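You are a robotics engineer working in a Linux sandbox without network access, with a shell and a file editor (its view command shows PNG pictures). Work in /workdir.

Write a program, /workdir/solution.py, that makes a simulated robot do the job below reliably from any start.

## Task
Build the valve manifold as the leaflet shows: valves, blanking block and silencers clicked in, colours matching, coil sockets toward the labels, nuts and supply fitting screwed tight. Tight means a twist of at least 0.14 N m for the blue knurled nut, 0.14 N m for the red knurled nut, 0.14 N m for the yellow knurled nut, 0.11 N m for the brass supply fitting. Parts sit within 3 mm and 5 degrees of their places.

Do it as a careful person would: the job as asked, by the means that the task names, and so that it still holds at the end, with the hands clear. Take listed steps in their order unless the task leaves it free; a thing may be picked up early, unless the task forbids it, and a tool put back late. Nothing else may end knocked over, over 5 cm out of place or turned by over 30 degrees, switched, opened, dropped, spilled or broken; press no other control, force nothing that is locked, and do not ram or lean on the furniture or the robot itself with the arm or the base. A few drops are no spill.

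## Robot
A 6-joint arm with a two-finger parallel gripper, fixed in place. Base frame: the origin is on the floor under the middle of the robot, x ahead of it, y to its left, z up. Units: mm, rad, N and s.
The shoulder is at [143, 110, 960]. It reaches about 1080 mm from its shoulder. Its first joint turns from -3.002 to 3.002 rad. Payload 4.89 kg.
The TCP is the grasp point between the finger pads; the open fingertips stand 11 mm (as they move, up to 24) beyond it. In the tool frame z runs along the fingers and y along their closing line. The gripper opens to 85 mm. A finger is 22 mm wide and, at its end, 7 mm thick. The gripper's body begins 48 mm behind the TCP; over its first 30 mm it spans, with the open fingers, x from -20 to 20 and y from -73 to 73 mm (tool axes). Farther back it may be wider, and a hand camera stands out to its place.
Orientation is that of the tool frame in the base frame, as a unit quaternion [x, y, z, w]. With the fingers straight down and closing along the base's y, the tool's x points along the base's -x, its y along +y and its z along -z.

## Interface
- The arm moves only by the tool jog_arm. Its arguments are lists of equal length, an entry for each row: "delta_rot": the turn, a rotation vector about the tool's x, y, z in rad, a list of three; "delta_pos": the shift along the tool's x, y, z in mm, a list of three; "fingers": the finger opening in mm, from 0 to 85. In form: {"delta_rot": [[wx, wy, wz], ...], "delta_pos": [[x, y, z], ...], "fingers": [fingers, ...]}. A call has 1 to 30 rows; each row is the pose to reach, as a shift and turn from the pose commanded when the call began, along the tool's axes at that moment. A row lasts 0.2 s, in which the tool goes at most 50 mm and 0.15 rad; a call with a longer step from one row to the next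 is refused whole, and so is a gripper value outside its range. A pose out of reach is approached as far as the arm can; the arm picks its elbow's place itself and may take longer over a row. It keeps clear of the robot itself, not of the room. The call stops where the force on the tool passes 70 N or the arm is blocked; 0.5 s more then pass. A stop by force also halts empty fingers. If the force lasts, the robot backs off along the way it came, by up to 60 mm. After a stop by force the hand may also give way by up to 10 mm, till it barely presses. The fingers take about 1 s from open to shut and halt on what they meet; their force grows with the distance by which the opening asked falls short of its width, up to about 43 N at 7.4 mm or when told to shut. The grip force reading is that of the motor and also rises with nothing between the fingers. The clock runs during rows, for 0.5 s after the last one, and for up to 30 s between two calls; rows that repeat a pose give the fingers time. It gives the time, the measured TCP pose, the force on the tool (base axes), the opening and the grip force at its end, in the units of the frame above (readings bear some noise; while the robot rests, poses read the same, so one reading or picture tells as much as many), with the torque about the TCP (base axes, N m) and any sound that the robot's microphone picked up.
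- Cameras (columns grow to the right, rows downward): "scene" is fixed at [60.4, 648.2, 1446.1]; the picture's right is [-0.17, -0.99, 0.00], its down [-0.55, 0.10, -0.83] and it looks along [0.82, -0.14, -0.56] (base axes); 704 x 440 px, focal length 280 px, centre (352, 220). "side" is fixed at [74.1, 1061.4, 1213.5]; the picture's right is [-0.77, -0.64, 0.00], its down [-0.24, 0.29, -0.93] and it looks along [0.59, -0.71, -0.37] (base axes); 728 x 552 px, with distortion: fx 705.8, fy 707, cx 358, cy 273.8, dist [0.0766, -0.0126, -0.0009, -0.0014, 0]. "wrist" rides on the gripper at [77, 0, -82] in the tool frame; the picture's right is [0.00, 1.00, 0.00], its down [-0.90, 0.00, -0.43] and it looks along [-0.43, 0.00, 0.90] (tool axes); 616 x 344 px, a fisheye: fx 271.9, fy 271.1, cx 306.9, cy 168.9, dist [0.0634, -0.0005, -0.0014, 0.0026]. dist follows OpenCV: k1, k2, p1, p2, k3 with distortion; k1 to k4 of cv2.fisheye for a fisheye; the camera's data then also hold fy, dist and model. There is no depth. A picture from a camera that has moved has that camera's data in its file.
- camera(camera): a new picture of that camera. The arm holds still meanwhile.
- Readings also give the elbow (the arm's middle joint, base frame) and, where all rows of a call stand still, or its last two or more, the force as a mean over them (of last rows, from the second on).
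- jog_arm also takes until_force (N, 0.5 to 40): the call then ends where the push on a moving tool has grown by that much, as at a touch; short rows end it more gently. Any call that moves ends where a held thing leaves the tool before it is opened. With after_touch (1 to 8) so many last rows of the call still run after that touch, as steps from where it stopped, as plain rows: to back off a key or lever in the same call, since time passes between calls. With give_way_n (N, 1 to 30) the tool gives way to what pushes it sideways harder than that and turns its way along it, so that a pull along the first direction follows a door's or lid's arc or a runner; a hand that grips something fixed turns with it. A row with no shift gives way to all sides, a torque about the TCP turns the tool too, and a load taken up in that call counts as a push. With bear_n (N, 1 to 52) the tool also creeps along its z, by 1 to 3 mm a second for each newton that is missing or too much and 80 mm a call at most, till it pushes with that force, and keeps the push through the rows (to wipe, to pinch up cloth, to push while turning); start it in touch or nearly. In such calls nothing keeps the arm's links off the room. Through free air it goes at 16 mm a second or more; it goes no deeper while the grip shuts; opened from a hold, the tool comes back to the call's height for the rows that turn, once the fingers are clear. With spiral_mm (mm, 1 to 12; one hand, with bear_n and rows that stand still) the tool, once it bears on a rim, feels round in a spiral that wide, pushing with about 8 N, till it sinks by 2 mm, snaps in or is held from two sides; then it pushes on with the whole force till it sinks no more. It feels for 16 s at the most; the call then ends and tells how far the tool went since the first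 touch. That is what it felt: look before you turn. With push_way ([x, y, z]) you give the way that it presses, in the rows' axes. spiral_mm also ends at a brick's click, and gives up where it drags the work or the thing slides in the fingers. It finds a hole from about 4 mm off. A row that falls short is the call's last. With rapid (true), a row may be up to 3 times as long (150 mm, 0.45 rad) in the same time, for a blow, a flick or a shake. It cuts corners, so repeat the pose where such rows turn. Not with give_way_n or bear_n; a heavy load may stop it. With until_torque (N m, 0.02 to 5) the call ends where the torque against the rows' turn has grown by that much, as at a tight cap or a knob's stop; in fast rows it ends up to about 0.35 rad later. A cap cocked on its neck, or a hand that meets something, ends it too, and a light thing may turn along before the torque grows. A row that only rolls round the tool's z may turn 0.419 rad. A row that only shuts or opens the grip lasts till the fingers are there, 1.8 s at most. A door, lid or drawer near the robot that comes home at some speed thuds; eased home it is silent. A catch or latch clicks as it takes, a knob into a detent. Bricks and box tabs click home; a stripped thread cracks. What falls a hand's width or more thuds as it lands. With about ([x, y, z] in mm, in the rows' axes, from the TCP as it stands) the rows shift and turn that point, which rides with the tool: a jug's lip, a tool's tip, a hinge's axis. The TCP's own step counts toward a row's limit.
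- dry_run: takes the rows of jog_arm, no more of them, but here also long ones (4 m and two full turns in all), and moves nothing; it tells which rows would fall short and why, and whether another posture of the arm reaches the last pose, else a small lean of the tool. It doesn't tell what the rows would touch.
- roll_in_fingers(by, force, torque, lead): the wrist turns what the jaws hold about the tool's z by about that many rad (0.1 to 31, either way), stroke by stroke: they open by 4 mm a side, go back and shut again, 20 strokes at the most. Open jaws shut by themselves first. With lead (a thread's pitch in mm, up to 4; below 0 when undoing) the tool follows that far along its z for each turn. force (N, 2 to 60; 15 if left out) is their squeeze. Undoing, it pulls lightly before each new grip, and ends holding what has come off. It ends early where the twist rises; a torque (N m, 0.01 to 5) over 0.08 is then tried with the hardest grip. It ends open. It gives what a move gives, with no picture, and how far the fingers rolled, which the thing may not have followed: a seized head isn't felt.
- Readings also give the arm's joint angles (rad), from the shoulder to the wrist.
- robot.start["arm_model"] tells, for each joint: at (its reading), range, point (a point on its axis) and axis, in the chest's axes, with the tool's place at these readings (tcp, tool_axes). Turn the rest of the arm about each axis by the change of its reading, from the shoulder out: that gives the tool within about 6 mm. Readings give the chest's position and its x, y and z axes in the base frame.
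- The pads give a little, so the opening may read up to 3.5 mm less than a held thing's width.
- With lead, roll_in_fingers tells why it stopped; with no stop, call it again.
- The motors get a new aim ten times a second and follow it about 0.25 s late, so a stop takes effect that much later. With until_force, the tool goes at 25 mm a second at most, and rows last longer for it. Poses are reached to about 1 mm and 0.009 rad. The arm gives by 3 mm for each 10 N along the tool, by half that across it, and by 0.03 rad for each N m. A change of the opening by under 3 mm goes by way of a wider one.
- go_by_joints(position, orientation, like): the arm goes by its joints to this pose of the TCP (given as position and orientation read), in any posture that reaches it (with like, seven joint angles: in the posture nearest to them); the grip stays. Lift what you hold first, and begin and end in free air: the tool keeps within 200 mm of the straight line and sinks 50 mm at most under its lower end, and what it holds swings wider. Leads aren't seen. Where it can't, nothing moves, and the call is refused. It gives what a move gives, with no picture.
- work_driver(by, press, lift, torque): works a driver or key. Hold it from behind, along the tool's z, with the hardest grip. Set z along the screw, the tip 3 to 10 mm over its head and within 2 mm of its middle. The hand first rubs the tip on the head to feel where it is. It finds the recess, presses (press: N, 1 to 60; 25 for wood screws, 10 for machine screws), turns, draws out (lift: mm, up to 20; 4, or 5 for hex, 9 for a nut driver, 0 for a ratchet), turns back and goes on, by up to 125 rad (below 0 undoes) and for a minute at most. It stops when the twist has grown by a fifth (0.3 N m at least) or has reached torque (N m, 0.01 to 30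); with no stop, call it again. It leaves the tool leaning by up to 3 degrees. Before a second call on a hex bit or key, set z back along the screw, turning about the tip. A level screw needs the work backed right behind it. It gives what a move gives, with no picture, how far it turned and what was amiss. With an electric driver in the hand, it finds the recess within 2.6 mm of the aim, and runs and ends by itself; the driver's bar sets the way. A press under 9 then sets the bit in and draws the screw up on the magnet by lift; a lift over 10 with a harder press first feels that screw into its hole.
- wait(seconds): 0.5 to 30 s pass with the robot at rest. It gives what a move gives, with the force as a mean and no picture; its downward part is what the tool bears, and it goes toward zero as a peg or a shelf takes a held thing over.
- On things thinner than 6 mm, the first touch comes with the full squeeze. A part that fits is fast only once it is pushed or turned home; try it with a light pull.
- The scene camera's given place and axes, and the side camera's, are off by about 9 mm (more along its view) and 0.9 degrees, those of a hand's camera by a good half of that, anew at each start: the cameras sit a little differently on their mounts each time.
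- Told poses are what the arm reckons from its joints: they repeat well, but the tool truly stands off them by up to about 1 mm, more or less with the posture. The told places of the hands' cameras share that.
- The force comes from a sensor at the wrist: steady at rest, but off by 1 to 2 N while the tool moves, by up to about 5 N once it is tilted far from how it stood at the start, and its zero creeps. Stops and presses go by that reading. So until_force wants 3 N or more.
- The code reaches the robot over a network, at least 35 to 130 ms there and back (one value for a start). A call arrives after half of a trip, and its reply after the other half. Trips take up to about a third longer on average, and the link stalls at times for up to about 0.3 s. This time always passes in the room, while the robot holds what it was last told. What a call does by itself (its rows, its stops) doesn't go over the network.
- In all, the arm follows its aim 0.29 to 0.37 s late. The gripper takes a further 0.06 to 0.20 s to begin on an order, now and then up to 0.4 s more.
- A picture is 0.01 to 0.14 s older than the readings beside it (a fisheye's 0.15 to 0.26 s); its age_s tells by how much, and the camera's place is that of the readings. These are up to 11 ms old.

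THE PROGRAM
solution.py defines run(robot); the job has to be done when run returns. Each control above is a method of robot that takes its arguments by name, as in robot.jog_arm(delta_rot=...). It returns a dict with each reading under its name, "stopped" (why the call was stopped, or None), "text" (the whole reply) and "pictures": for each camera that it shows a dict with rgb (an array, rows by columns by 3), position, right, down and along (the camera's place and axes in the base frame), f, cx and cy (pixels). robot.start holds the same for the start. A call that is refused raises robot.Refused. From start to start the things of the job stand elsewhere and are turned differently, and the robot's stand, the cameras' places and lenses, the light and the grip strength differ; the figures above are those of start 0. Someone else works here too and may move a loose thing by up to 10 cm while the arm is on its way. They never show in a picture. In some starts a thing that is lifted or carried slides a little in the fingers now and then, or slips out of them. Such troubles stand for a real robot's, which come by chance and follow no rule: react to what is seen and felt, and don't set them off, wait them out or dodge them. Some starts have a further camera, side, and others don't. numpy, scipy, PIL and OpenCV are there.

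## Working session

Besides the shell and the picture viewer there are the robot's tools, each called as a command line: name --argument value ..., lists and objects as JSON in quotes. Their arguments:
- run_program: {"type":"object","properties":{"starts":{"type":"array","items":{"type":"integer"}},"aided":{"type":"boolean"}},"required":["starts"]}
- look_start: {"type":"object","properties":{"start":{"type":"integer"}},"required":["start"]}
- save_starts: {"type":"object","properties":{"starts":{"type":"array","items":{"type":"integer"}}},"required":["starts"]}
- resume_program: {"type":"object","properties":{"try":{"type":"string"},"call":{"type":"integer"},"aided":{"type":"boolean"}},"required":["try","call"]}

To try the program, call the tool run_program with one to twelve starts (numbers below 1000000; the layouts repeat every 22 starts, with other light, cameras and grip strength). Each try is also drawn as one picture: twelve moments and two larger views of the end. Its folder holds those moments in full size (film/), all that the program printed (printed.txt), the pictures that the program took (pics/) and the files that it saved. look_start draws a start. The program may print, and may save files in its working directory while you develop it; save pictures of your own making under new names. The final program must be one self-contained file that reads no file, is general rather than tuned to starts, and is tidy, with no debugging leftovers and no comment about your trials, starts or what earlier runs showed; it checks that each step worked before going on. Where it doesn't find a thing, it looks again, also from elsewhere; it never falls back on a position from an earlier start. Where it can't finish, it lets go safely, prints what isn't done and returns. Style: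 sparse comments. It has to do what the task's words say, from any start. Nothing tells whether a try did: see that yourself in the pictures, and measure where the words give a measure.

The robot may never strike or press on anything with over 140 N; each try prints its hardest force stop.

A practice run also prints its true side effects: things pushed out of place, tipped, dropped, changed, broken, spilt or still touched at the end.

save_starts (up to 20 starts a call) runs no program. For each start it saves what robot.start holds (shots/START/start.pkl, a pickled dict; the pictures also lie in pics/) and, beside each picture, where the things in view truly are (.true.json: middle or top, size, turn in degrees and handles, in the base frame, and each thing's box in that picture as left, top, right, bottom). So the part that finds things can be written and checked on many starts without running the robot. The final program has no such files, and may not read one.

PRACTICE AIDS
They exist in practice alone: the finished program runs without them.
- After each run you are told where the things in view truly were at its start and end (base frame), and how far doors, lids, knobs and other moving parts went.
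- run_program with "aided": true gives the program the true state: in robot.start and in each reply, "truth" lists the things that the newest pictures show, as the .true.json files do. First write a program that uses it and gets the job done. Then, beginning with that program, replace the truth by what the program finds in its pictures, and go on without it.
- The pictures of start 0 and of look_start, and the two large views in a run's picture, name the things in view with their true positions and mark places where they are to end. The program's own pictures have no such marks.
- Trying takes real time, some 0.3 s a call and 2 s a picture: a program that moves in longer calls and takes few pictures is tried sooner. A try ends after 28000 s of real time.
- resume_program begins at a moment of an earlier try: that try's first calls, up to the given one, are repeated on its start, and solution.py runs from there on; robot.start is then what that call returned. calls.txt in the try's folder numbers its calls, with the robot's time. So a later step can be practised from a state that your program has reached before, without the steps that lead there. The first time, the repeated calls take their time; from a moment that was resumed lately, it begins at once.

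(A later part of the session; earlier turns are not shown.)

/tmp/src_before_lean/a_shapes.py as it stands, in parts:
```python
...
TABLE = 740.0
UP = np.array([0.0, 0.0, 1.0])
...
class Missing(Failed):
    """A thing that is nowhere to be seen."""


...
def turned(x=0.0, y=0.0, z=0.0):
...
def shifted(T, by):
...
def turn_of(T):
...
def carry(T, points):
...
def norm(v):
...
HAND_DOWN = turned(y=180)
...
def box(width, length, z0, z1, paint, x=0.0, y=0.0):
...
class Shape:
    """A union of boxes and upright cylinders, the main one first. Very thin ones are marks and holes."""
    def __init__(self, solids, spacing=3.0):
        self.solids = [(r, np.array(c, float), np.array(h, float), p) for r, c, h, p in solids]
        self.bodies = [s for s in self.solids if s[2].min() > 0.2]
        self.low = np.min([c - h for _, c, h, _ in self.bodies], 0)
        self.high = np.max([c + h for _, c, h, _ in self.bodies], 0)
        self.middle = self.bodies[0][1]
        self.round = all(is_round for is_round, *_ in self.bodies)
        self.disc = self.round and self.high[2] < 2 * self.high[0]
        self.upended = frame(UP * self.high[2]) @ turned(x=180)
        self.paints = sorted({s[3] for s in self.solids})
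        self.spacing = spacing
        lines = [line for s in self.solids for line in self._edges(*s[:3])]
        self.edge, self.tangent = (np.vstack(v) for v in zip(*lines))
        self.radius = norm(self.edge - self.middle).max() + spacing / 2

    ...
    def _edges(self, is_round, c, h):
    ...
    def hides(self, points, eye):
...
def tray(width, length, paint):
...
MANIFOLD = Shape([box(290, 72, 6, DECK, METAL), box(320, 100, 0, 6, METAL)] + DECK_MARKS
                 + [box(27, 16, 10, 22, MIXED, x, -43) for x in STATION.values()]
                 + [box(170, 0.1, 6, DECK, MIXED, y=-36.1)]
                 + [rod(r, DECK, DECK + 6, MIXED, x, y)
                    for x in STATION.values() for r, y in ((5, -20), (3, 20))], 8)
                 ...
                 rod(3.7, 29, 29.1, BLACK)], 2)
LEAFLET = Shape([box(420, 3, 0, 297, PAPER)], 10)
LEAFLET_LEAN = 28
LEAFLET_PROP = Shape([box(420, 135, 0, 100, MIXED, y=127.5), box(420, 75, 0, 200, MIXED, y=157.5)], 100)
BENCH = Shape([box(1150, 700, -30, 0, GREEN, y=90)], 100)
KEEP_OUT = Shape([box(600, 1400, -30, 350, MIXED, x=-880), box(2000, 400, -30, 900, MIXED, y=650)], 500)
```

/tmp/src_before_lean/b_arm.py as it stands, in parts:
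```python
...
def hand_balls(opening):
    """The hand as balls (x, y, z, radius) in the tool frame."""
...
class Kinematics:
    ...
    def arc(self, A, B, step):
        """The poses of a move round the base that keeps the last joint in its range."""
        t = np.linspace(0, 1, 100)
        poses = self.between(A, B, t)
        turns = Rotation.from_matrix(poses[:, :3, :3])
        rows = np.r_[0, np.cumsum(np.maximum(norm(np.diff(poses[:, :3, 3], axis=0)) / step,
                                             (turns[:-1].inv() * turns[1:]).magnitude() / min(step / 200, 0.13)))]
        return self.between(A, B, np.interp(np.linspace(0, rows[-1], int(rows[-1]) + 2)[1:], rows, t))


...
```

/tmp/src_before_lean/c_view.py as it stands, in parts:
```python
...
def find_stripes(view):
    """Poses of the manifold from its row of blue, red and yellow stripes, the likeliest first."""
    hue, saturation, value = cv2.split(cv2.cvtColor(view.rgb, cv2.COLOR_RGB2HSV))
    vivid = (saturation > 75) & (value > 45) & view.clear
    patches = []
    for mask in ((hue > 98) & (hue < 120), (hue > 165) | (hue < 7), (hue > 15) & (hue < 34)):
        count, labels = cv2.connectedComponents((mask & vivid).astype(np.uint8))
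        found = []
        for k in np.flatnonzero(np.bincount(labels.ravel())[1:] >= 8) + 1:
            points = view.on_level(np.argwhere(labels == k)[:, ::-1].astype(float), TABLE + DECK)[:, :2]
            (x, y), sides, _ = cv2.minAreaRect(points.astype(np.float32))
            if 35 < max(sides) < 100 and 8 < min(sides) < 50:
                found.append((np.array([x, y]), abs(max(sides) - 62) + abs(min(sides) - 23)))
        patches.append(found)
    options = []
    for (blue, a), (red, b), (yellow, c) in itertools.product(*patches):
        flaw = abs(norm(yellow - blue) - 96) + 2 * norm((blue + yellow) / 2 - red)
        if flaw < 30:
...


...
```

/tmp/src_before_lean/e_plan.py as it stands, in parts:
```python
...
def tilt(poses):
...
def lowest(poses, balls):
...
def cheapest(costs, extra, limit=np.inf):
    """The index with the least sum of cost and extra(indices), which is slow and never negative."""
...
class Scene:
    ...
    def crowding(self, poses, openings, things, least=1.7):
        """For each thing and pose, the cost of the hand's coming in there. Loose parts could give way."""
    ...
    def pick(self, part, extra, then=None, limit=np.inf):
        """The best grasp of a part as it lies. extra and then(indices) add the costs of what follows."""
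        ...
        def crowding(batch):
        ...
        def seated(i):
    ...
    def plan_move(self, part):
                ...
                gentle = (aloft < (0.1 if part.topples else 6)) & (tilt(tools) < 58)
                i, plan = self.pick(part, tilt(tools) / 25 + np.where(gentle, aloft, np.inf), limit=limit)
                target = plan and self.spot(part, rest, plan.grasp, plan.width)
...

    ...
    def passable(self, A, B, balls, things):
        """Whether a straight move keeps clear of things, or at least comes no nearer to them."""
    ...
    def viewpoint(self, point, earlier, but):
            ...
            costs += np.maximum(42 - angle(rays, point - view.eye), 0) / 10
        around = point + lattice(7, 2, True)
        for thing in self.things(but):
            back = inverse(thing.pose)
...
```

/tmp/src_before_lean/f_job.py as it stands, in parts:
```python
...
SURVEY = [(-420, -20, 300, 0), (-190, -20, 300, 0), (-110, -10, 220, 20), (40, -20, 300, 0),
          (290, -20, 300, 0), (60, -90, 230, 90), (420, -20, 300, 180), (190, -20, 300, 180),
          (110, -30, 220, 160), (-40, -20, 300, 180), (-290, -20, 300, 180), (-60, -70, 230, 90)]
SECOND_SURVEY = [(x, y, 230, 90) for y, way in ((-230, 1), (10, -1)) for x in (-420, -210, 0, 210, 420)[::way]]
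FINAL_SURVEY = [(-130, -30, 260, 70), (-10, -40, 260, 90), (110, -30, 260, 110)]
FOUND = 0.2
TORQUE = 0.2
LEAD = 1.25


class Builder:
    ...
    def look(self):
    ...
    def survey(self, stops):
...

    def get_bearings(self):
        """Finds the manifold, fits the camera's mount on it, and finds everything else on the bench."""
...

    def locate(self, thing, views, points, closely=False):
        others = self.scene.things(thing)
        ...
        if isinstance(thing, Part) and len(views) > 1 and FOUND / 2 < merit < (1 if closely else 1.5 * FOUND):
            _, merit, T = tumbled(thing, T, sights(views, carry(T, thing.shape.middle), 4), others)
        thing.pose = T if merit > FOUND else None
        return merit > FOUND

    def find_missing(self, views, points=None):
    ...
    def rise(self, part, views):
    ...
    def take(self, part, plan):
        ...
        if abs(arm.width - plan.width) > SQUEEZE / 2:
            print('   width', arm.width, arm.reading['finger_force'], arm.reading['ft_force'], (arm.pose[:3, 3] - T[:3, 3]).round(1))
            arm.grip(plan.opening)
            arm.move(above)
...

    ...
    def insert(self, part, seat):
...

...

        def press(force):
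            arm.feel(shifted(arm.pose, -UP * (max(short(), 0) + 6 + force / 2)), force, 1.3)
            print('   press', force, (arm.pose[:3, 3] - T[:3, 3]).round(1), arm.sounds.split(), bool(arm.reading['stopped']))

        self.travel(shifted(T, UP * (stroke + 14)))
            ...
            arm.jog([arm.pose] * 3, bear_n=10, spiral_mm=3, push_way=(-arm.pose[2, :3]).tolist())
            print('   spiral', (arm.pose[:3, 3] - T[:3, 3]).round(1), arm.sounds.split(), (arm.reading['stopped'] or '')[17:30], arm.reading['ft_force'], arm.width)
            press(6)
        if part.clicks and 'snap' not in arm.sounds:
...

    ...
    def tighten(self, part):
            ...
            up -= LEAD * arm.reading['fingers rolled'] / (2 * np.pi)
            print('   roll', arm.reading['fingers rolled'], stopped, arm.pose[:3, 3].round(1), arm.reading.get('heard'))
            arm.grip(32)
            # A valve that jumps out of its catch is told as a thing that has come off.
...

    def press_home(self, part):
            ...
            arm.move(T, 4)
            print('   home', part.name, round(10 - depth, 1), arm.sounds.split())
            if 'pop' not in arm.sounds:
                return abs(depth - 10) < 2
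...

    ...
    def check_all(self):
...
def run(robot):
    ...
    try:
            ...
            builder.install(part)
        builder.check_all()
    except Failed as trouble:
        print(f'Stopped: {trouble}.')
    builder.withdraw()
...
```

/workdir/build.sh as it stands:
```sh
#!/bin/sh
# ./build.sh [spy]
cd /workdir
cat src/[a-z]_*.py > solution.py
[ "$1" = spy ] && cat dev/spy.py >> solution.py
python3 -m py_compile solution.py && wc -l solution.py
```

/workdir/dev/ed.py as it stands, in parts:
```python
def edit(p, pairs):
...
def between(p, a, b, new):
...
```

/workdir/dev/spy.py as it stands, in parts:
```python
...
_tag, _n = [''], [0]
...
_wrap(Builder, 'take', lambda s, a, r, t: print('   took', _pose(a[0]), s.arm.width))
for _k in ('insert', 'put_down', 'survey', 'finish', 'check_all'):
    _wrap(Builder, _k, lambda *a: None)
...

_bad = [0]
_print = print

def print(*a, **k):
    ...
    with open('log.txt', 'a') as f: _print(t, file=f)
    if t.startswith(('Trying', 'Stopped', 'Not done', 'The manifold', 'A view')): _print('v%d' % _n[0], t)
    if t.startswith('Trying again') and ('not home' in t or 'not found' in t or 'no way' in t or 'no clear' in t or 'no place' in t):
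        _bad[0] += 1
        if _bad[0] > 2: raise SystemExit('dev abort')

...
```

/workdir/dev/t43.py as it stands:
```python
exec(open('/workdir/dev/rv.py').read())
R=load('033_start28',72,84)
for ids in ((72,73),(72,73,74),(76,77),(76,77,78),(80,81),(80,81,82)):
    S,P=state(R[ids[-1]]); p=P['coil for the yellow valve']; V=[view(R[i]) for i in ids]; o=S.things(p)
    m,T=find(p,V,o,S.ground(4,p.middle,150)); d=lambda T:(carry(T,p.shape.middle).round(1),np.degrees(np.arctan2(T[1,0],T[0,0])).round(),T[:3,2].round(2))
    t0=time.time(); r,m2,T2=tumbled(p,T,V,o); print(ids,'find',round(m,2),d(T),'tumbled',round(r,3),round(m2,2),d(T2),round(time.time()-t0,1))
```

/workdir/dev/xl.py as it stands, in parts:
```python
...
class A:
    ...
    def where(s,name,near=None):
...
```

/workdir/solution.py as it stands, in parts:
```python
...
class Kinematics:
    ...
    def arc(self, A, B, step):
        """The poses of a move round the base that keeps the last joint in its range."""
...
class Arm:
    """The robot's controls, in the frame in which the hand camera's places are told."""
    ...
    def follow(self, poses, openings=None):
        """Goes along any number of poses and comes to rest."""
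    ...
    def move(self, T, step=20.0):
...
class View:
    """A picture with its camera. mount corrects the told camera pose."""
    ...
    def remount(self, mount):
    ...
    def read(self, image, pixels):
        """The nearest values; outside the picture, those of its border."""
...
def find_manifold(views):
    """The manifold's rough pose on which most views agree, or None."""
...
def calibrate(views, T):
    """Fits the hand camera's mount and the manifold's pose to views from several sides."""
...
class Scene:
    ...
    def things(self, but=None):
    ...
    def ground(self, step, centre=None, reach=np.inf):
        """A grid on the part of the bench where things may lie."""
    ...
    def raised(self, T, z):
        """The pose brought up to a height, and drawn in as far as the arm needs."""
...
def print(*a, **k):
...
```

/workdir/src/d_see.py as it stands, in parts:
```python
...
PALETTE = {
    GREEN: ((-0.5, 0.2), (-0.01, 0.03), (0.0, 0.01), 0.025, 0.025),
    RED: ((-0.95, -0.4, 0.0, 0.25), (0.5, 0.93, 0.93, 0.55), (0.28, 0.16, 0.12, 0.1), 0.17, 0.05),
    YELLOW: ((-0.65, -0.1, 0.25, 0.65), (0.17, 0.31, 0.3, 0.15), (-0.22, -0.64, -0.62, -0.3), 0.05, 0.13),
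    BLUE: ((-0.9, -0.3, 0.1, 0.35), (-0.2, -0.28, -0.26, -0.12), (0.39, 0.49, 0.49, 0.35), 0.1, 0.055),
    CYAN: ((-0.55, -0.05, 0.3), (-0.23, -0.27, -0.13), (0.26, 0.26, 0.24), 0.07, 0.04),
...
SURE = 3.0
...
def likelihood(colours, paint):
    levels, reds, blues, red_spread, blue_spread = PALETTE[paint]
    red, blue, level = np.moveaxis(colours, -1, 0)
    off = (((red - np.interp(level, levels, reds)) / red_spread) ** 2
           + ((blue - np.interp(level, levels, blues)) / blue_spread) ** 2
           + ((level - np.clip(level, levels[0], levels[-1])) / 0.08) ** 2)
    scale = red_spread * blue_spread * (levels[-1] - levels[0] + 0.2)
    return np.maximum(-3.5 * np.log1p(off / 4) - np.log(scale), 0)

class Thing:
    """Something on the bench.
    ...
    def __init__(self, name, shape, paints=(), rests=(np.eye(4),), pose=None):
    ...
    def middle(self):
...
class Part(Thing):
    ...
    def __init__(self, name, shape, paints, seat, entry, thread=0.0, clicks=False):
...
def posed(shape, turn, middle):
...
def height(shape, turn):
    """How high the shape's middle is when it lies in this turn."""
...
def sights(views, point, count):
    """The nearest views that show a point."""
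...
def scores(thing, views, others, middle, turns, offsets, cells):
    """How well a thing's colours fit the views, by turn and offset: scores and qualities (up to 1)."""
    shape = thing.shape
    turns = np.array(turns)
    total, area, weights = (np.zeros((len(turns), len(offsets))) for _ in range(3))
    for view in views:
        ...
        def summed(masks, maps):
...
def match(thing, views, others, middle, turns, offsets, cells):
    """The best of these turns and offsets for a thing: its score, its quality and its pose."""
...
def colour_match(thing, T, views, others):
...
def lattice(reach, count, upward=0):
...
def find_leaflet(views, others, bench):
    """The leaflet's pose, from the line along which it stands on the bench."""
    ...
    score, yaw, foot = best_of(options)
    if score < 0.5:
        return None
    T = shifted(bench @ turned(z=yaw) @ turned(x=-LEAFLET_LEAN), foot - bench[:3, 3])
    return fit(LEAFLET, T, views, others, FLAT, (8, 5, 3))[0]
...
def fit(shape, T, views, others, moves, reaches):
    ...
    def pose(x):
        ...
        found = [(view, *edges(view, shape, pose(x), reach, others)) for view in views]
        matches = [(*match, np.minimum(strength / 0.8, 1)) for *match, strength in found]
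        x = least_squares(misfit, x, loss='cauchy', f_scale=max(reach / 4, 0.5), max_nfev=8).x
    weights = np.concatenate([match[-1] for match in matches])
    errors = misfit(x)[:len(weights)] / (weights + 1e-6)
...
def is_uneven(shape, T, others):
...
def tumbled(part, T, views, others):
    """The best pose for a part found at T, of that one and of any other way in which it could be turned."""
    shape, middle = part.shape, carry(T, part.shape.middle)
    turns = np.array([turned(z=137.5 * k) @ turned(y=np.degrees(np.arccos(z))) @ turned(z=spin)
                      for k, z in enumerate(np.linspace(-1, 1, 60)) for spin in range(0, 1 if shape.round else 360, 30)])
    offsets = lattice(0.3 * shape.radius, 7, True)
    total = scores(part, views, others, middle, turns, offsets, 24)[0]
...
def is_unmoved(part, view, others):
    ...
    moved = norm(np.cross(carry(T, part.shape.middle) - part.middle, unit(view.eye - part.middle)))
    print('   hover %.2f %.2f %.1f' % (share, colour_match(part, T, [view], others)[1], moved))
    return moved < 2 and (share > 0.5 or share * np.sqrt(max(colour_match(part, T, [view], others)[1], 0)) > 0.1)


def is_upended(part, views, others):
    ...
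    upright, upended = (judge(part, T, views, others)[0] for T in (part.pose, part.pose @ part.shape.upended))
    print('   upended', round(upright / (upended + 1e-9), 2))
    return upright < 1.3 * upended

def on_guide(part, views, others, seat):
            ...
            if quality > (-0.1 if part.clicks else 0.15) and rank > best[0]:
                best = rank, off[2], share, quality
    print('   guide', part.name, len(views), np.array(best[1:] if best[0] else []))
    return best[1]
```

```bash
cd /workdir; cp -r src /workdir/exp/src_036; python3 - <<'E'
exec(open('/workdir/dev/ed.py').read())
edit('src/d_see.py',[
("""    print('   hover %.2f %.2f %.1f' % (share, colour_match(part, T, [view], others)[1], moved))
    return moved < 2 and (share > 0.5 or share * np.sqrt(max(colour_match(part, T, [view], others)[1], 0)) > 0.1)
""","""    quality = colour_match(part, T, [view], others)[1]
    return moved < 2 and (share > 0.5 or share * np.sqrt(max(quality, 0)) > 0.1)
"""),
("""    print('   upended', round(upright / (upended + 1e-9), 2))
""",""),
("best = rank, off[2], share, quality","best = rank, off[2]"),
("""    print('   guide', part.name, len(views), np.array(best[1:] if best[0] else []))
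""",""),
])
edit('src/f_job.py',[
("""            print('   width', arm.width, arm.reading['finger_force'], arm.reading['ft_force'], (arm.pose[:3, 3] - T[:3, 3]).round(1))
""",""),
("""            print('   press', force, (arm.pose[:3, 3] - T[:3, 3]).round(1), arm.sounds.split(), bool(arm.reading['stopped']))
""",""),
("""            print('   spiral', (arm.pose[:3, 3] - T[:3, 3]).round(1), arm.sounds.split(), (arm.reading['stopped'] or '')[17:30], arm.reading['ft_force'], arm.width)
""",""),
("""            print('   roll', arm.reading['fingers rolled'], stopped, arm.pose[:3, 3].round(1), arm.reading.get('heard'))
""",""),
("""            print('   home', part.name, round(10 - depth, 1), arm.sounds.split())
""",""),
])
between('src/f_job.py',"    def get_bearings(self):","    def locate(self",'''    def sight_manifold(self):
        """The manifold's rough pose, from the first pictures or else from high views to all sides."""
        arm = self.arm
        rough = find_manifold([View(picture) for picture in self.robot.start['pictures'].values()])
        for swing in (0, 40, -40, 80, -80):
            if rough is None:
                arm.move(self.scene.raised(arm.pose, LOOKOUT[2, 3]))
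                arm.follow(arm.kinematics.arc(arm.pose, turned(z=swing) @ LOOKOUT, 44))
                rough = find_manifold([self.look()])
        if rough is None:
            raise Missing('the manifold was not found')
        return rough

    def find_fixtures(self, views):
        """Fits the camera's mount on the manifold, and finds what else the hand has to keep clear of."""
        scene, nearer = self.scene, find_manifold(views)
        if nearer is not None:
            scene.bench = nearer
        try:
            self.mount, scene.bench = calibrate(views, scene.bench)
        finally:
            for view in views:
                view.remount(self.mount)
        scene.fixtures = [Thing('bench', BENCH, pose=scene.bench), Thing('manifold', MANIFOLD, pose=scene.bench)]
        for thing in Thing('cream tray', CREAM_TRAY, [CREAM]), Thing('black tray', BLACK_TRAY, [SLATE]):
            self.locate(thing, views, scene.ground(10))
            scene.fixtures.append(thing)
        leaflet = find_leaflet(views, scene.things(), scene.bench)
        block = Thing('white block', WHITE_BLOCK, [WHITE])
        scene.fixtures += [Thing('leaflet', LEAFLET, pose=leaflet),
                           Thing('its prop', LEAFLET_PROP, pose=leaflet @ turned(x=LEAFLET_LEAN)), block]
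        self.locate(block, views, scene.ground(10))

    def get_bearings(self):
        """Surveys the bench, a second time from other places if something was not seen."""
        scene, views = self.scene, []
        scene.bench = self.sight_manifold()
        for stops in SURVEY, SECOND_SURVEY:
            scene.fixtures = [Thing('back of the bench', BENCH_BACK, pose=scene.bench)]
            views += self.survey(stops)
            try:
                self.find_fixtures(views)
                if all(thing.pose is not None for thing in scene.fixtures):
                    break
            except Failed:
                if stops is SECOND_SURVEY:
                    raise
        self.find_missing(views)

''')
edit('src/f_job.py',[("""FOUND = 0.2
TORQUE = 0.2
LEAD = 1.25
""","""LOOKOUT = shifted(HAND_DOWN, [520, 0, 1200])
FOUND = 0.2  # the least merit of a find
TORQUE = 0.2  # N m, a margin over the 0.14 and 0.11 asked for
LEAD = 1.25  # mm a turn
""")])
edit('src/a_shapes.py',[("""LEAFLET = Shape([box(420, 3, 0, 297, PAPER)], 10)
""","""CREAM_TRAY = tray(190, 150, CREAM)
BLACK_TRAY = tray(170, 210, SLATE)
WHITE_BLOCK = Shape([box(160, 40, 0, 18, WHITE)], 6)
LEAFLET = Shape([box(420, 3, 0, 297, PAPER)], 10)
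"""),("""KEEP_OUT =""","""BENCH_BACK = Shape([box(1150, 300, 0, 290, MIXED, y=300)], 500)
KEEP_OUT =""")])
edit('src/d_see.py',[("""    if score < 0.5:
        return None
""","""    if score < 0.5:
        raise Missing('the leaflet was not found')
""")])
E
./build.sh; awk 'length>110{c++} length>120{print FILENAME":"FNR": "length} END{print c" over 110"}' src/*.py; python3 -m pyflakes solution.py; python3 -m flake8 --version; python3 -m pycodestyle --version; python3 -c "import black"
```

```text
1719 solution.py
src/d_see.py:317: 121
27 over 110
python3.13: No module named pyflakes
python3.13: No module named flake8
python3.13: No module named pycodestyle
Traceback (most recent call last):
  File "<string>", line 1, in <module>
    import black
ModuleNotFoundError: No module named 'black'
```

```bash
cd /workdir; cat > dev/lint.py <<'E'
import ast,collections,builtins
src=open('/workdir/solution.py').read(); tree=ast.parse(src)
loads=collections.Counter()
for n in ast.walk(tree):
    if isinstance(n,ast.Name) and isinstance(n.ctx,ast.Load): loads[n.id]+=1
    if isinstance(n,ast.Attribute) and isinstance(n.ctx,ast.Load): loads[n.attr]+=1
top=set()
for n in tree.body:
    if isinstance(n,(ast.FunctionDef,ast.ClassDef)): top.add(n.name)
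    if isinstance(n,ast.Assign): top|={x.id for t in n.targets for x in ast.walk(t) if isinstance(x,ast.Name)}
    if isinstance(n,(ast.Import,ast.ImportFrom)): top|={(a.asname or a.name) for a in n.names}
print('unused top',[t for t in top if not loads[t]])
for n in ast.walk(tree):
    if isinstance(n,ast.FunctionDef):
        if not loads[n.name] and not n.name.startswith('__'): print('unused def',n.name)
        st={x.id for x in ast.walk(n) if isinstance(x,ast.Name) and isinstance(x.ctx,ast.Store)}|{a.arg for a in ast.walk(n) if isinstance(a,ast.arg)}
        ld={x.id for x in ast.walk(n) if isinstance(x,ast.Name) and isinstance(x.ctx,ast.Load)}
        if st-ld-{'_','self'}: print('unused local',n.name,st-ld-{'_','self'})
        if st&(top|set(dir(builtins)))-{'_'}: print('shadow',n.name,st&(top|set(dir(builtins)))-{'_'})
        und=ld-st-top-set(dir(builtins))-{x.name for x in ast.walk(n) if isinstance(x,(ast.FunctionDef,ast.ExceptHandler))}
        if und and n.col_offset<=4 and not (n.col_offset==4 and n.args.args[:1] and n.args.args[0].arg!='self'): print('undefined',n.name,und)
    if isinstance(n,ast.Attribute) and isinstance(n.ctx,ast.Store) and not loads[n.attr]: print('unused attr',n.attr)
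E
python3 dev/lint.py; awk 'length>110{print FILENAME":"FNR": "length": "$0}' src/*.py; head -20 runs/036_start63/calls.txt; ls runs/036_start63/pics | head -5
```

```text
unused top ['run']
unused local find_stripes {'count'}
shadow likelihood {'level'}
shadow fit {'match'}
unused def run
shadow __init__ {'line'}
unused local plan_move {'i'}
src/b_arm.py:122: 114:                                              (turns[:-1].inv() * turns[1:]).magnitude() / min(step / 200, 0.13)))]
src/c_view.py:48: 111:         return np.concatenate([m * (np.sin(t) / r)[..., None], np.cos(t)[..., None]], -1) @ self.pose[:3, :3].T
src/c_view.py:134: 111:     options = sorted((option for view in views for option in find_stripes(view)), key=lambda option: option[0])
src/d_see.py:71: 111:         super().__init__(name, shape, paints, [posed(shape, rest, UP * height(shape, rest)) for rest in rests])
src/d_see.py:100: 117:         near = rays @ to > np.sqrt(max(to @ to - other.shape.radius ** 2, 0)) - 1e9 * (norm(to) < other.shape.radius)
src/d_see.py:120: 118:     votes = [np.clip(likelihood(colours, paint) - known, -0.4 if paint == BRASS else -SURE, SURE) for paint in paints]
src/d_see.py:156: 116:         total += weight * summed([paints == paint for paint in shape.paints] + [around], np.r_[votes, [-stray / 2]])
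src/d_see.py:209: 118:         fits = cv2.filter2D(votes, -1, 2.0 * sheet - ((abs(u) < 240) & (abs(v) < 30)), borderType=cv2.BORDER_CONSTANT)
src/d_see.py:229: 111:         swings = [a * swing + flip for a in (0, -1, 1, -2, 2) for flip in (0, 180)] if spins and swing else [0]
src/d_see.py:294: 117:     guesses = [posed(shape, turned(*a) @ turn_of(T), carry(T, shape.middle) + 2 * UP) for a in lattice(swings[0], 3)]
src/d_see.py:317: 121:                       for k, z in enumerate(np.linspace(-1, 1, 60)) for spin in range(0, 1 if shape.round else 360, 30)])
src/d_see.py:320: 113:     total[np.array([[height(shape, turn)] for turn in turns]) > middle[2] + offsets[:, 2] - TABLE + 10] = -np.inf
src/d_see.py:346: 117:         if isinstance(thing, Part) and len(near_views) > 1 and any(is_uneven(shape, T, others) for *_, T in options):
src/e_plan.py:29: 116:     holds = [(shape.bodies[0], k, 0) for k in ways] + [(body, 1, 4) for body in shape.bodies[1:] if body[2][2] > 12]
src/e_plan.py:104: 118:         xs, ys = np.meshgrid(xs[abs(xs - np.clip(x, -500, 500)) < reach], ys[abs(ys - np.clip(y, -200, 270)) < reach])
src/e_plan.py:135: 111:         return np.where(ease > 0.02, tilt(poses) / 25 + abs(roll) / 5 + 4 * np.maximum(0.25 - ease, 0), np.inf)
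src/e_plan.py:149: 112:             cost = self.crowding(tools[i], [(widths[i], 0), (opening, 0), (opening, 15), (opening, 35)], things)
src/e_plan.py:152: 112:         best = cheapest(np.tile(costs, 3) + (14 - spare) ** 2 / 30, lambda batch: crowding(batch).sum(0), limit)
src/e_plan.py:184: 119:         i, plan = self.pick(part, np.where(usable, 0, np.inf), lambda batch: np.array([seated(i)[0] for i in batch]).T)
src/e_plan.py:199: 113:                     aloft[widths == width] = np.maximum(2 - lowest(tools[widths == width], hand_balls(width)), 0)
src/e_plan.py:218: 120:         even = (cv2.dilate(levels, np.ones((3, 3))) + cv2.dilate(-levels, np.ones((3, 3))) < 0.5) & (levels < TABLE + 5)
src/e_plan.py:259: 115:             if self.passable(A, T, balls, things) and self.passable(T, self.raised(T, TABLE + 150), balls, things):
src/e_plan.py:273: 111:         ways = [(first, last, detour) for first, last in rises for detour in (0, 200) if held or first == last]
src/e_plan.py:298: 119:             costs += 3 * thing.shape.hides(carry(back, around) + 0 * eyes[:, None], carry(back, eyes)[:, None]).mean(1)
src/f_job.py:9: 111: SECOND_SURVEY = [(x, y, 230, 90) for y, way in ((-230, 1), (10, -1)) for x in (-420, -210, 0, 210, 420)[::way]]
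src/f_job.py:83: 113:         scene.fixtures = [Thing('bench', BENCH, pose=scene.bench), Thing('manifold', MANIFOLD, pose=scene.bench)]
src/f_job.py:152: 114:             if part.carried and norm(place[:2] - seat[:2, 3]) < 50 and (up := self.rise(part, views)) is not None:
1 5.9 s jog_arm
2 6.0 s camera
3 9.2 s jog_arm
4 9.2 s camera
5 11.8 s jog_arm
6 11.9 s camera
7 14.8 s jog_arm
8 14.9 s camera
9 18.1 s jog_arm
10 18.1 s camera
11 22.7 s jog_arm
12 22.8 s camera
13 27.3 s jog_arm
14 27.4 s camera
15 30.6 s jog_arm
16 30.6 s camera
17 33.2 s jog_arm
18 33.3 s camera
19 36.1 s jog_arm
20 36.1 s camera
000_scene.json
000_scene.png
000_side.json
000_side.png
000_wrist.json
```

```bash
cd /workdir; python3 - <<'E'
exec(open('/workdir/dev/ed.py').read())
edit('src/a_shapes.py',[
("lines = [line for s in self.solids for line in self._edges(*s[:3])]","lines = [edge for s in self.solids for edge in self._edges(*s[:3])]"),
('''"""A thing that is nowhere to be seen."""''','''"""A thing that is nowhere to be seen."""'''),
])
edit('src/b_arm.py',[
("""        rows = np.r_[0, np.cumsum(np.maximum(norm(np.diff(poses[:, :3, 3], axis=0)) / step,
                                             (turns[:-1].inv() * turns[1:]).magnitude() / min(step / 200, 0.13)))]
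""","""        shifts, swings = norm(np.diff(poses[:, :3, 3], axis=0)), (turns[:-1].inv() * turns[1:]).magnitude()
        rows = np.r_[0, np.cumsum(np.maximum(shifts / step, swings / min(step / 200, 0.13)))]
"""),
])
edit('src/c_view.py',[
("""        return np.concatenate([m * (np.sin(t) / r)[..., None], np.cos(t)[..., None]], -1) @ self.pose[:3, :3].T
""","""        rays = np.concatenate([m * (np.sin(t) / r)[..., None], np.cos(t)[..., None]], -1)
        return rays @ self.pose[:3, :3].T
"""),
("count, labels = cv2.connectedComponents((mask & vivid).astype(np.uint8))","_, labels = cv2.connectedComponents((mask & vivid).astype(np.uint8))"),
("""    options = sorted((option for view in views for option in find_stripes(view)), key=lambda option: option[0])
    poses = [T for _, T in options]
""","""    options = [option for view in views for option in find_stripes(view)]
    poses = [T for _, T in sorted(options, key=lambda option: option[0])]
"""),
])
edit('src/d_see.py',[
("""    levels, reds, blues, red_spread, blue_spread = PALETTE[paint]
    red, blue, level = np.moveaxis(colours, -1, 0)
    off = (((red - np.interp(level, levels, reds)) / red_spread) ** 2
           + ((blue - np.interp(level, levels, blues)) / blue_spread) ** 2
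           + ((level - np.clip(level, levels[0], levels[-1])) / 0.08) ** 2)
    scale = red_spread * blue_spread * (levels[-1] - levels[0] + 0.2)
""","""    lights, reds, blues, red_spread, blue_spread = PALETTE[paint]
    red, blue, light = np.moveaxis(colours, -1, 0)
    off = (((red - np.interp(light, lights, reds)) / red_spread) ** 2
           + ((blue - np.interp(light, lights, blues)) / blue_spread) ** 2
           + ((light - np.clip(light, lights[0], lights[-1])) / 0.08) ** 2)
    scale = red_spread * blue_spread * (lights[-1] - lights[0] + 0.2)
"""),
("""        super().__init__(name, shape, paints, [posed(shape, rest, UP * height(shape, rest)) for rest in rests])
""","""        rests = [posed(shape, rest, UP * height(shape, rest)) for rest in rests]
        super().__init__(name, shape, paints, rests)
"""),
("""        near = rays @ to > np.sqrt(max(to @ to - other.shape.radius ** 2, 0)) - 1e9 * (norm(to) < other.shape.radius)
""","""        outside = to @ to - other.shape.radius ** 2
        near = rays @ to > (np.sqrt(outside) if outside >= 0 else -np.inf)
"""),
("""    votes = [np.clip(likelihood(colours, paint) - known, -0.4 if paint == BRASS else -SURE, SURE) for paint in paints]
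""","""    votes = [np.clip(likelihood(colours, paint) - known, -0.4 if paint == BRASS else -SURE, SURE)
             for paint in paints]
"""),
("""        total += weight * summed([paints == paint for paint in shape.paints] + [around], np.r_[votes, [-stray / 2]])
""","""        painted = [paints == paint for paint in shape.paints]
        total += weight * summed(painted + [around], np.r_[votes, [-stray / 2]])
"""),
("""        fits = cv2.filter2D(votes, -1, 2.0 * sheet - ((abs(u) < 240) & (abs(v) < 30)), borderType=cv2.BORDER_CONSTANT)
""","""        around = (abs(u) < 240) & (abs(v) < 30)
        fits = cv2.filter2D(votes, -1, 2.0 * sheet - around, borderType=cv2.BORDER_CONSTANT)
"""),
("""        swings = [a * swing + flip for a in (0, -1, 1, -2, 2) for flip in (0, 180)] if spins and swing else [0]
        turns = [turned(z=a) @ turn_of(T) for a in swings]
""","""        swings = [a * swing + flip for a in (0, -1, 1, -2, 2) for flip in (0, 180)]
        turns = [turned(z=a) @ turn_of(T) for a in (swings if spins and swing else [0])]
"""),
("""        matches = [(*match, np.minimum(strength / 0.8, 1)) for *match, strength in found]
""","""        matches = [(*matched, np.minimum(strength / 0.8, 1)) for *matched, strength in found]
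"""),
("weights = np.concatenate([match[-1] for match in matches])","weights = np.concatenate([weight for *_, weight in matches])"),
("""    shape = thing.shape
    guesses = [posed(shape, turned(*a) @ turn_of(T), carry(T, shape.middle) + 2 * UP) for a in lattice(swings[0], 3)]
""","""    shape, middle = thing.shape, carry(T, thing.shape.middle)
    guesses = [posed(shape, turned(*a) @ turn_of(T), middle + 2 * UP) for a in lattice(swings[0], 3)]
"""),
("""    turns = np.array([turned(z=137.5 * k) @ turned(y=np.degrees(np.arccos(z))) @ turned(z=spin)
                      for k, z in enumerate(np.linspace(-1, 1, 60)) for spin in range(0, 1 if shape.round else 360, 30)])
""","""    leans = np.degrees(np.arccos(np.linspace(-1, 1, 60)))
    turns = np.array([turned(z=137.5 * k) @ turned(y=lean) @ turned(z=spin)
                      for k, lean in enumerate(leans) for spin in ([0] if shape.round else range(0, 360, 30))])
"""),
("""    total[np.array([[height(shape, turn)] for turn in turns]) > middle[2] + offsets[:, 2] - TABLE + 10] = -np.inf
""","""    bottoms = middle[2] + offsets[:, 2] - np.array([[height(shape, turn)] for turn in turns])
    total[bottoms < TABLE - 10] = -np.inf
"""),
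("""        if isinstance(thing, Part) and len(near_views) > 1 and any(is_uneven(shape, T, others) for *_, T in options):
""","""        may_lean = isinstance(thing, Part) and any(is_uneven(shape, T, others) for *_, T in options)
        if may_lean and len(near_views) > 1:
"""),
])
edit('src/e_plan.py',[
("""    holds = [(shape.bodies[0], k, 0) for k in ways] + [(body, 1, 4) for body in shape.bodies[1:] if body[2][2] > 12]
""","""    stems = [body for body in shape.bodies[1:] if body[2][2] > 12]
    holds = [(shape.bodies[0], k, 0) for k in ways] + [(stem, 1, 4) for stem in stems]
"""),
("""        xs, ys = np.meshgrid(xs[abs(xs - np.clip(x, -500, 500)) < reach], ys[abs(ys - np.clip(y, -200, 270)) < reach])
""","""        x, y = np.clip(x, -500, 500), np.clip(y, -200, 270)
        xs, ys = np.meshgrid(xs[abs(xs - x) < reach], ys[abs(ys - y) < reach])
"""),
("""        return np.where(ease > 0.02, tilt(poses) / 25 + abs(roll) / 5 + 4 * np.maximum(0.25 - ease, 0), np.inf)
""","""        costs = tilt(poses) / 25 + abs(roll) / 5 + 4 * np.maximum(0.25 - ease, 0)
        return np.where(ease > 0.02, costs, np.inf)
"""),
("""            cost = self.crowding(tools[i], [(widths[i], 0), (opening, 0), (opening, 15), (opening, 35)], things)
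            return cost + (then(i) if then else 0)

        best = cheapest(np.tile(costs, 3) + (14 - spare) ** 2 / 30, lambda batch: crowding(batch).sum(0), limit)
""","""            openings = [(widths[i], 0), (opening, 0), (opening, 15), (opening, 35)]
            return self.crowding(tools[i], openings, things) + (then(i) if then else 0)

        costs = np.tile(costs, 3) + (14 - spare) ** 2 / 30
        best = cheapest(costs, lambda batch: crowding(batch).sum(0), limit)
"""),
("""        i, plan = self.pick(part, np.where(usable, 0, np.inf), lambda batch: np.array([seated(i)[0] for i in batch]).T)
""","""        i, plan = self.pick(part, np.where(usable, 0, np.inf),
                            lambda batch: np.array([seated(i)[0] for i in batch]).T)
"""),
("""                    aloft[widths == width] = np.maximum(2 - lowest(tools[widths == width], hand_balls(width)), 0)
""","""                    some = widths == width
                    aloft[some] = np.maximum(2 - lowest(tools[some], hand_balls(width)), 0)
"""),
("i, plan = self.pick(part, tilt(tools) / 25","_, plan = self.pick(part, tilt(tools) / 25"),
("""        even = (cv2.dilate(levels, np.ones((3, 3))) + cv2.dilate(-levels, np.ones((3, 3))) < 0.5) & (levels < TABLE + 5)
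""","""        steps = cv2.dilate(levels, np.ones((3, 3))) - cv2.erode(levels, np.ones((3, 3)))
        even = (steps < 0.5) & (levels < TABLE + 5)
"""),
("""            if self.passable(A, T, balls, things) and self.passable(T, self.raised(T, TABLE + 150), balls, things):
""","""            above = self.raised(T, TABLE + 150)
            if self.passable(A, T, balls, things) and self.passable(T, above, balls, things):
"""),
("""        ways = [(first, last, detour) for first, last in rises for detour in (0, 200) if held or first == last]
""","""        ways = [(first, last, detour) for first, last in rises if held or first == last for detour in (0, 200)]
"""),
("""        around = point + lattice(7, 2, True)
""","""        around = np.tile(point + lattice(7, 2, True), (len(eyes), 1, 1))
"""),
("costs += 3 * thing.shape.hides(carry(back, around) + 0 * eyes[:, None], carry(back, eyes)[:, None]).mean(1)","costs += 3 * thing.shape.hides(carry(back, around), carry(back, eyes)[:, None]).mean(1)"),
])
edit('src/f_job.py',[
("""SECOND_SURVEY = [(x, y, 230, 90) for y, way in ((-230, 1), (10, -1)) for x in (-420, -210, 0, 210, 420)[::way]]
""","""SECOND_SURVEY = ([(x, -230, 230, 90) for x in range(-420, 421, 210)]
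                 + [(x, 10, 230, 90) for x in range(420, -421, -210)])
"""),
("""        scene.fixtures = [Thing('bench', BENCH, pose=scene.bench), Thing('manifold', MANIFOLD, pose=scene.bench)]
""","""        scene.fixtures = [Thing('bench', BENCH, pose=scene.bench),
                          Thing('manifold', MANIFOLD, pose=scene.bench)]
"""),
("""            if part.carried and norm(place[:2] - seat[:2, 3]) < 50 and (up := self.rise(part, views)) is not None:
""","""            up = self.rise(part, views) if part.carried and norm(place[:2] - seat[:2, 3]) < 50 else None
            if up is not None:
"""),
])
E
./build.sh; python3 dev/lint.py;  awk 'length>110{print FILENAME":"FNR": "length": "$0}' src/*.py
```

```text
1739 solution.py
unused top ['run']
unused def run
src/d_see.py:323: 111:                       for k, lean in enumerate(leans) for spin in ([0] if shape.round else range(0, 360, 30))])
src/e_plan.py:281: 111:         ways = [(first, last, detour) for first, last in rises if held or first == last for detour in (0, 200)]
```

```bash
cd /workdir; python3 - <<'E'
exec(open('/workdir/dev/ed.py').read())
edit('src/d_see.py',[
("""    turns = np.array([turned(z=137.5 * k) @ turned(y=lean) @ turned(z=spin)
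                      for k, lean in enumerate(leans) for spin in ([0] if shape.round else range(0, 360, 30))])
""","""    spins = [0] if shape.round else range(0, 360, 30)
    turns = np.array([turned(z=137.5 * k) @ turned(y=lean) @ turned(z=spin)
                      for k, lean in enumerate(leans) for spin in spins])
""")])
edit('src/e_plan.py',[
("""        ways = [(first, last, detour) for first, last in rises if held or first == last for detour in (0, 200)]
""","""        ways = [(a, b, detour) for a, b in rises if held or a == b for detour in (0, 200)]
""")])
edit('src/f_job.py',[
("""            _, merit, T = tumbled(thing, T, sights(views, carry(T, thing.shape.middle), 4), others)
""","""            near_views = sights(views, carry(T, thing.shape.middle), 4) or views[-2:]
            _, merit, T = tumbled(thing, T, near_views, others)
"""),
("""        builder.check_all()
    except Failed as trouble:
""","""        builder.check_all()
    except Exception as trouble:
"""),
])
edit('dev/spy.py',[
("""_bad = [0]
""","""_call0 = Arm.call


def _call(self, control, **k):
    try:
        return _call0(self, control, **k)
    finally:
        r = self.reading
        opt = {a: b for a, b in k.items() if a in ('until_force', 'spiral_mm')}
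        if control != 'jog_arm' or r['stopped'] or r.get('heard') or 'spiral_mm' in opt:
            print('     ', _tag[-1], control, opt or '', self.pose[:3, 3].round(1), r['grip_width'], r.get('fingers rolled', ''), (r['stopped'] or '')[:70], r.get('heard') or '')


Arm.call = _call


def _echo(f):
    def g(part, *a):
        r = f(part, *a)
        print('  ', f.__name__, part.name, r if r is None else round(float(r), 1))
        return r
    return g


on_guide, is_unmoved, is_upended = _echo(on_guide), _echo(is_unmoved), _echo(is_upended)
_withdraw = Builder.withdraw


def _traced(f):
    def g(*a):
        try:
            return f(*a)
        except Failed:
            raise
        except Exception:
            import traceback; _print(traceback.format_exc()); raise
    return g


for _k in ('get_bearings', 'install', 'check_all'):
    setattr(Builder, _k, _traced(getattr(Builder, _k)))

HIDE_LEAFLET = False
if HIDE_LEAFLET:
    _fl, _once = find_leaflet, []
    def find_leaflet(*a):
        if not _once:
            _once.append(1); raise Missing('hidden')
        return _fl(*a)

_bad = [0]
"""),
("for _k in ('insert', 'put_down', 'survey', 'finish', 'check_all'):","for _k in ('insert', 'put_down', 'survey', 'finish', 'check_all', 'tighten', 'press_home', 'recover'):"),
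("if t.startswith(('Trying', 'Stopped', 'Not done', 'The manifold', 'A view')):","if t.startswith(('Trying', 'Stopped', 'Not done', 'The manifold', 'A view')) or t.startswith('missing') and '[]' not in t:"),
("        if _bad[0] > 2:","        if _bad[0] > 4:"),
])
E
./build.sh spy; sed -i 's/^HIDE_LEAFLET = False/HIDE_LEAFLET = True/' solution.py; export OMP_NUM_THREADS=1 OPENBLAS_NUM_THREADS=1; python3 dev/t43.py | cut -c1-200 | head -3; sed -n 1,40p dev/t34.py
```

```text
1905 solution.py
(72, 73) find 0.47 (array([805.3, 117.7, 758.7]), -3.0, array([-0.05, -0.33,  0.94])) tumbled 0.164 0.48 (array([805.3, 117.7, 758.7]), -3.0, array([-0.05, -0.33,  0.94])) 4.2
(72, 73, 74) find 0.47 (array([805.3, 117.7, 758.6]), -4.0, array([-0.04, -0.33,  0.94])) tumbled 0.232 0.47 (array([805.3, 117.7, 758.6]), -4.0, array([-0.04, -0.33,  0.94])) 5.8
(76, 77) find 0.55 (array([806. , 118.1, 758.4]), -8.0, array([-0.02, -0.32,  0.95])) tumbled 0.167 0.53 (array([806. , 118.1, 758.4]), -8.0, array([-0.02, -0.32,  0.95])) 3.9
# Monte Carlo of planning: random lying parts in recorded scenes
exec(open('/workdir/dev/rv.py').read())
rng=np.random.default_rng(int(sys.argv[1]))
runs=['027_start3','027_start18','027_start6','027_start0','027_start13','027_start16','027_start4','027_start41','024_start2','024_start10','024_start11','024_start15']
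def settle(S,part,T):
    m=carry(T,part.shape.middle)
    return shifted(T,UP*(level(S.things(part),m)+height(part.shape,T)-m[2]))
for trial in range(int(sys.argv[2])):
    run=runs[rng.integers(len(runs))]
    R=load(run,13,14); S,P=state(R[13])
    k=rng.integers(13) if len(sys.argv)<4 else int(rng.choice(eval(sys.argv[3])))
    part=S.parts[k]
    if any(p.pose is None for p in S.parts): continue
    for p in S.parts[:k]: p.pose,p.placed=S.bench@p.seat,True
    for _ in range(100):
        rest=part.rests[rng.integers(len(part.rests))] if rng.random()<0.6 else np.eye(4)
        if abs(rest[2,2]+1)<.01 and (part.topples or 'valve' in part.name and 'coil' not in part.name): continue
        a=rng.random()*6.28; at=part.middle+100*np.sqrt(rng.random())*np.array([np.cos(a),np.sin(a),0])
        T=settle(S,part,posed(part.shape,turned(z=rng.random()*360)@rest,at))
        e=carry(T,part.shape.edge)
        if T[2,3]<790 and min(o.distance(e).min() for o in S.things(part))>-0.5 and BENCH.distance(carry(inverse(S.bench),e*[1,1,0]+UP*735)).max()<0 and level(S.things(part),at)<750 and np.ptp(level(S.things(part),e))<1: break
    else: continue
    part.pose=T; out=[]; t=time.time(); at=part.middle.round()
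    try:
        for step in range(8):
            pl=S.plan_fitting(part)
            if pl and not pl.blockers: out.append('fit'); break
            q=part; pl=pl or S.plan_move(part)
            for d in range(3):
                if pl.blockers: q=pl.blockers[0]; pl=S.plan_move(q)
            q.pose=settle(S,q,pl.target); q.spots.append(q.middle)
            out.append(('' if q is part else 'B')+'%d'%angle(q.pose[:3,2],UP).round())
        else: out.append('LOOP')
    except Failed as e: out.append('FAIL '+str(e)[:12])
    print(run,part.name,at,'tilt',angle(T[:3,2],UP).round(),'yaw',round(yaw_of(T)),out,'%.0fs'%(time.time()-t),flush=True)
    if out[-1]!='fit': pickle.dump((run,k,T),open('/tmp/fail_%s_%d.pkl'%(sys.argv[1],trial),'wb'))
```

run_program --starts '[66,76]' --aided true

```text
start 66: the program ran to its end; ended at 1678 s after 478 calls; force stops 0; side effects: none; picture: runs/037_start66/film.png
truly, at the start (base frame, mm): black solenoid coil middle [534.0, 353.0, 754.0], turned 130.0 degrees; black solenoid coil middle [487.0, 65.0, 754.0], turned 133.0 degrees; black solenoid coil middle [537.0, 246.0, 754.0], turned 55.0 degrees; blue air valve middle [774.0, 331.0, 775.0], turned -49.0 degrees; blue knurled nut middle [557.0, -76.0, 746.0], turned -44.0 degrees; red air valve middle [637.0, 762.0, 772.0], turned -15.0 degrees; red knurled nut middle [889.0, 26.0, 746.0], turned 107.0 degrees; yellow air valve middle [482.0, 528.0, 772.0], turned 135.0 degrees; yellow knurled nut middle [477.0, 348.0, 746.0], turned -41.0 degrees; grey blanking block middle [529.0, 424.0, 749.0], turned 93.0 degrees; bronze silencer middle [609.0, 120.0, 761.0], turned 2.0 degrees; bronze silencer middle [519.0, -123.0, 761.0], turned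 69.0 degrees; brass supply fitting middle [571.0, 299.0, 754.0], turned -106.0 degrees
truly, at the end (base frame, mm): black solenoid coil middle [702.0, 359.0, 816.0], turned -90.0 degrees; black solenoid coil middle [702.0, 311.0, 816.0], turned -89.0 degrees; black solenoid coil middle [702.0, 407.0, 816.0], turned -91.0 degrees; blue air valve middle [695.0, 407.0, 808.0], turned -90.0 degrees; blue knurled nut middle [707.0, 407.0, 836.0], turned -28.0 degrees; red air valve middle [695.0, 359.0, 808.0], turned -91.0 degrees; red knurled nut middle [707.0, 359.0, 836.0], turned 118.0 degrees; yellow air valve middle [695.0, 311.0, 808.0], turned -89.0 degrees; yellow knurled nut middle [707.0, 311.0, 836.0], turned -61.0 degrees; grey blanking block middle [695.0, 263.0, 785.0], turned -90.0 degrees; bronze silencer middle [715.0, 213.0, 785.0], turned 2.0 degrees; bronze silencer middle [675.0, 213.0, 785.0], turned 99.0 degrees; brass supply fitting middle [695.0, 459.0, 783.0], turned -70.0 degrees; leaflet middle [956.0, 326.0, 873.0], turned -97.0 degrees; cream coil tray middle [690.0, 45.0, 745.0], turned -90.0 degrees; white fitting block middle [555.0, 95.0, 749.0], turned -90.0 degrees
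v25 Trying again: the supply fitting is not where it was.
v69 Trying again: the part slipped out of the fingers.
v94 The manifold is built.

start 76: the program ran to its end; ended at 1601 s after 456 calls; force stops 0; side effects: none; picture: runs/037_start76/film.png
truly, at the start (base frame, mm): black solenoid coil middle [561.0, 241.0, 754.0], turned 70.0 degrees; black solenoid coil middle [531.0, 161.0, 754.0], turned -77.0 degrees; black solenoid coil middle [955.0, -85.0, 754.0], turned -148.0 degrees; blue air valve middle [644.0, 434.0, 752.0], turned 157.0 degrees; blue knurled nut middle [541.0, 13.0, 746.0], turned -104.0 degrees; red air valve middle [576.0, 462.0, 772.0], turned -40.0 degrees; red knurled nut middle [703.0, 58.0, 750.0], turned -177.0 degrees; yellow air valve middle [668.0, 775.0, 772.0], turned -35.0 degrees; yellow knurled nut middle [609.0, 343.0, 746.0], turned -34.0 degrees; grey blanking block middle [566.0, 568.0, 749.0], turned 108.0 degrees; bronze silencer middle [657.0, 288.0, 761.0], turned 13.0 degrees; bronze silencer middle [740.0, 87.0, 765.0], turned -91.0 degrees; brass supply fitting middle [802.0, -74.0, 754.0], turned -66.0 degrees; white fitting block middle [605.0, 95.0, 749.0], turned -90.0 degrees
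truly, at the end (base frame, mm): black solenoid coil middle [752.0, 359.0, 816.0], turned -89.0 degrees; black solenoid coil middle [752.0, 407.0, 816.0], turned -90.0 degrees; black solenoid coil middle [752.0, 312.0, 816.0], turned -90.0 degrees; blue air valve middle [745.0, 407.0, 808.0], turned -90.0 degrees; blue knurled nut middle [757.0, 407.0, 836.0], turned -101.0 degrees; red air valve middle [745.0, 359.0, 808.0], turned -89.0 degrees; red knurled nut middle [757.0, 359.0, 836.0], turned -162.0 degrees; yellow air valve middle [745.0, 311.0, 808.0], turned -89.0 degrees; yellow knurled nut middle [757.0, 311.0, 836.0], turned -46.0 degrees; grey blanking block middle [745.0, 263.0, 785.0], turned -89.0 degrees; bronze silencer middle [725.0, 213.0, 785.0], turned -2.0 degrees; bronze silencer middle [765.0, 213.0, 785.0], turned -86.0 degrees; brass supply fitting middle [745.0, 459.0, 783.0], turned -22.0 degrees; leaflet middle [1003.0, 376.0, 873.0], turned -89.0 degrees; cream coil tray middle [750.0, 55.0, 745.0], turned -91.0 degrees; white fitting block middle [605.0, 95.0, 749.0], turned -90.0 degrees
v83 The manifold is built.
```

```bash
cd /workdir; ./build.sh; grep -n "print(" solution.py; grep -n -i "truth\|open(\|pickle" solution.py; md5sum solution.py; cp solution.py exp/final_v1.py
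```

```text
1741 solution.py
1388:                print(f'A view was left out: {trouble}.')
1710:                print(f'Trying again: {trouble}.')
1738:        print(f'Stopped: {trouble}.')
1741:    print('Not done: ' + ', '.join(undone) + '.' if undone else 'The manifold is built.')
32f2dc57197d9a3eb8c2a7e74b8e2038  solution.py
```

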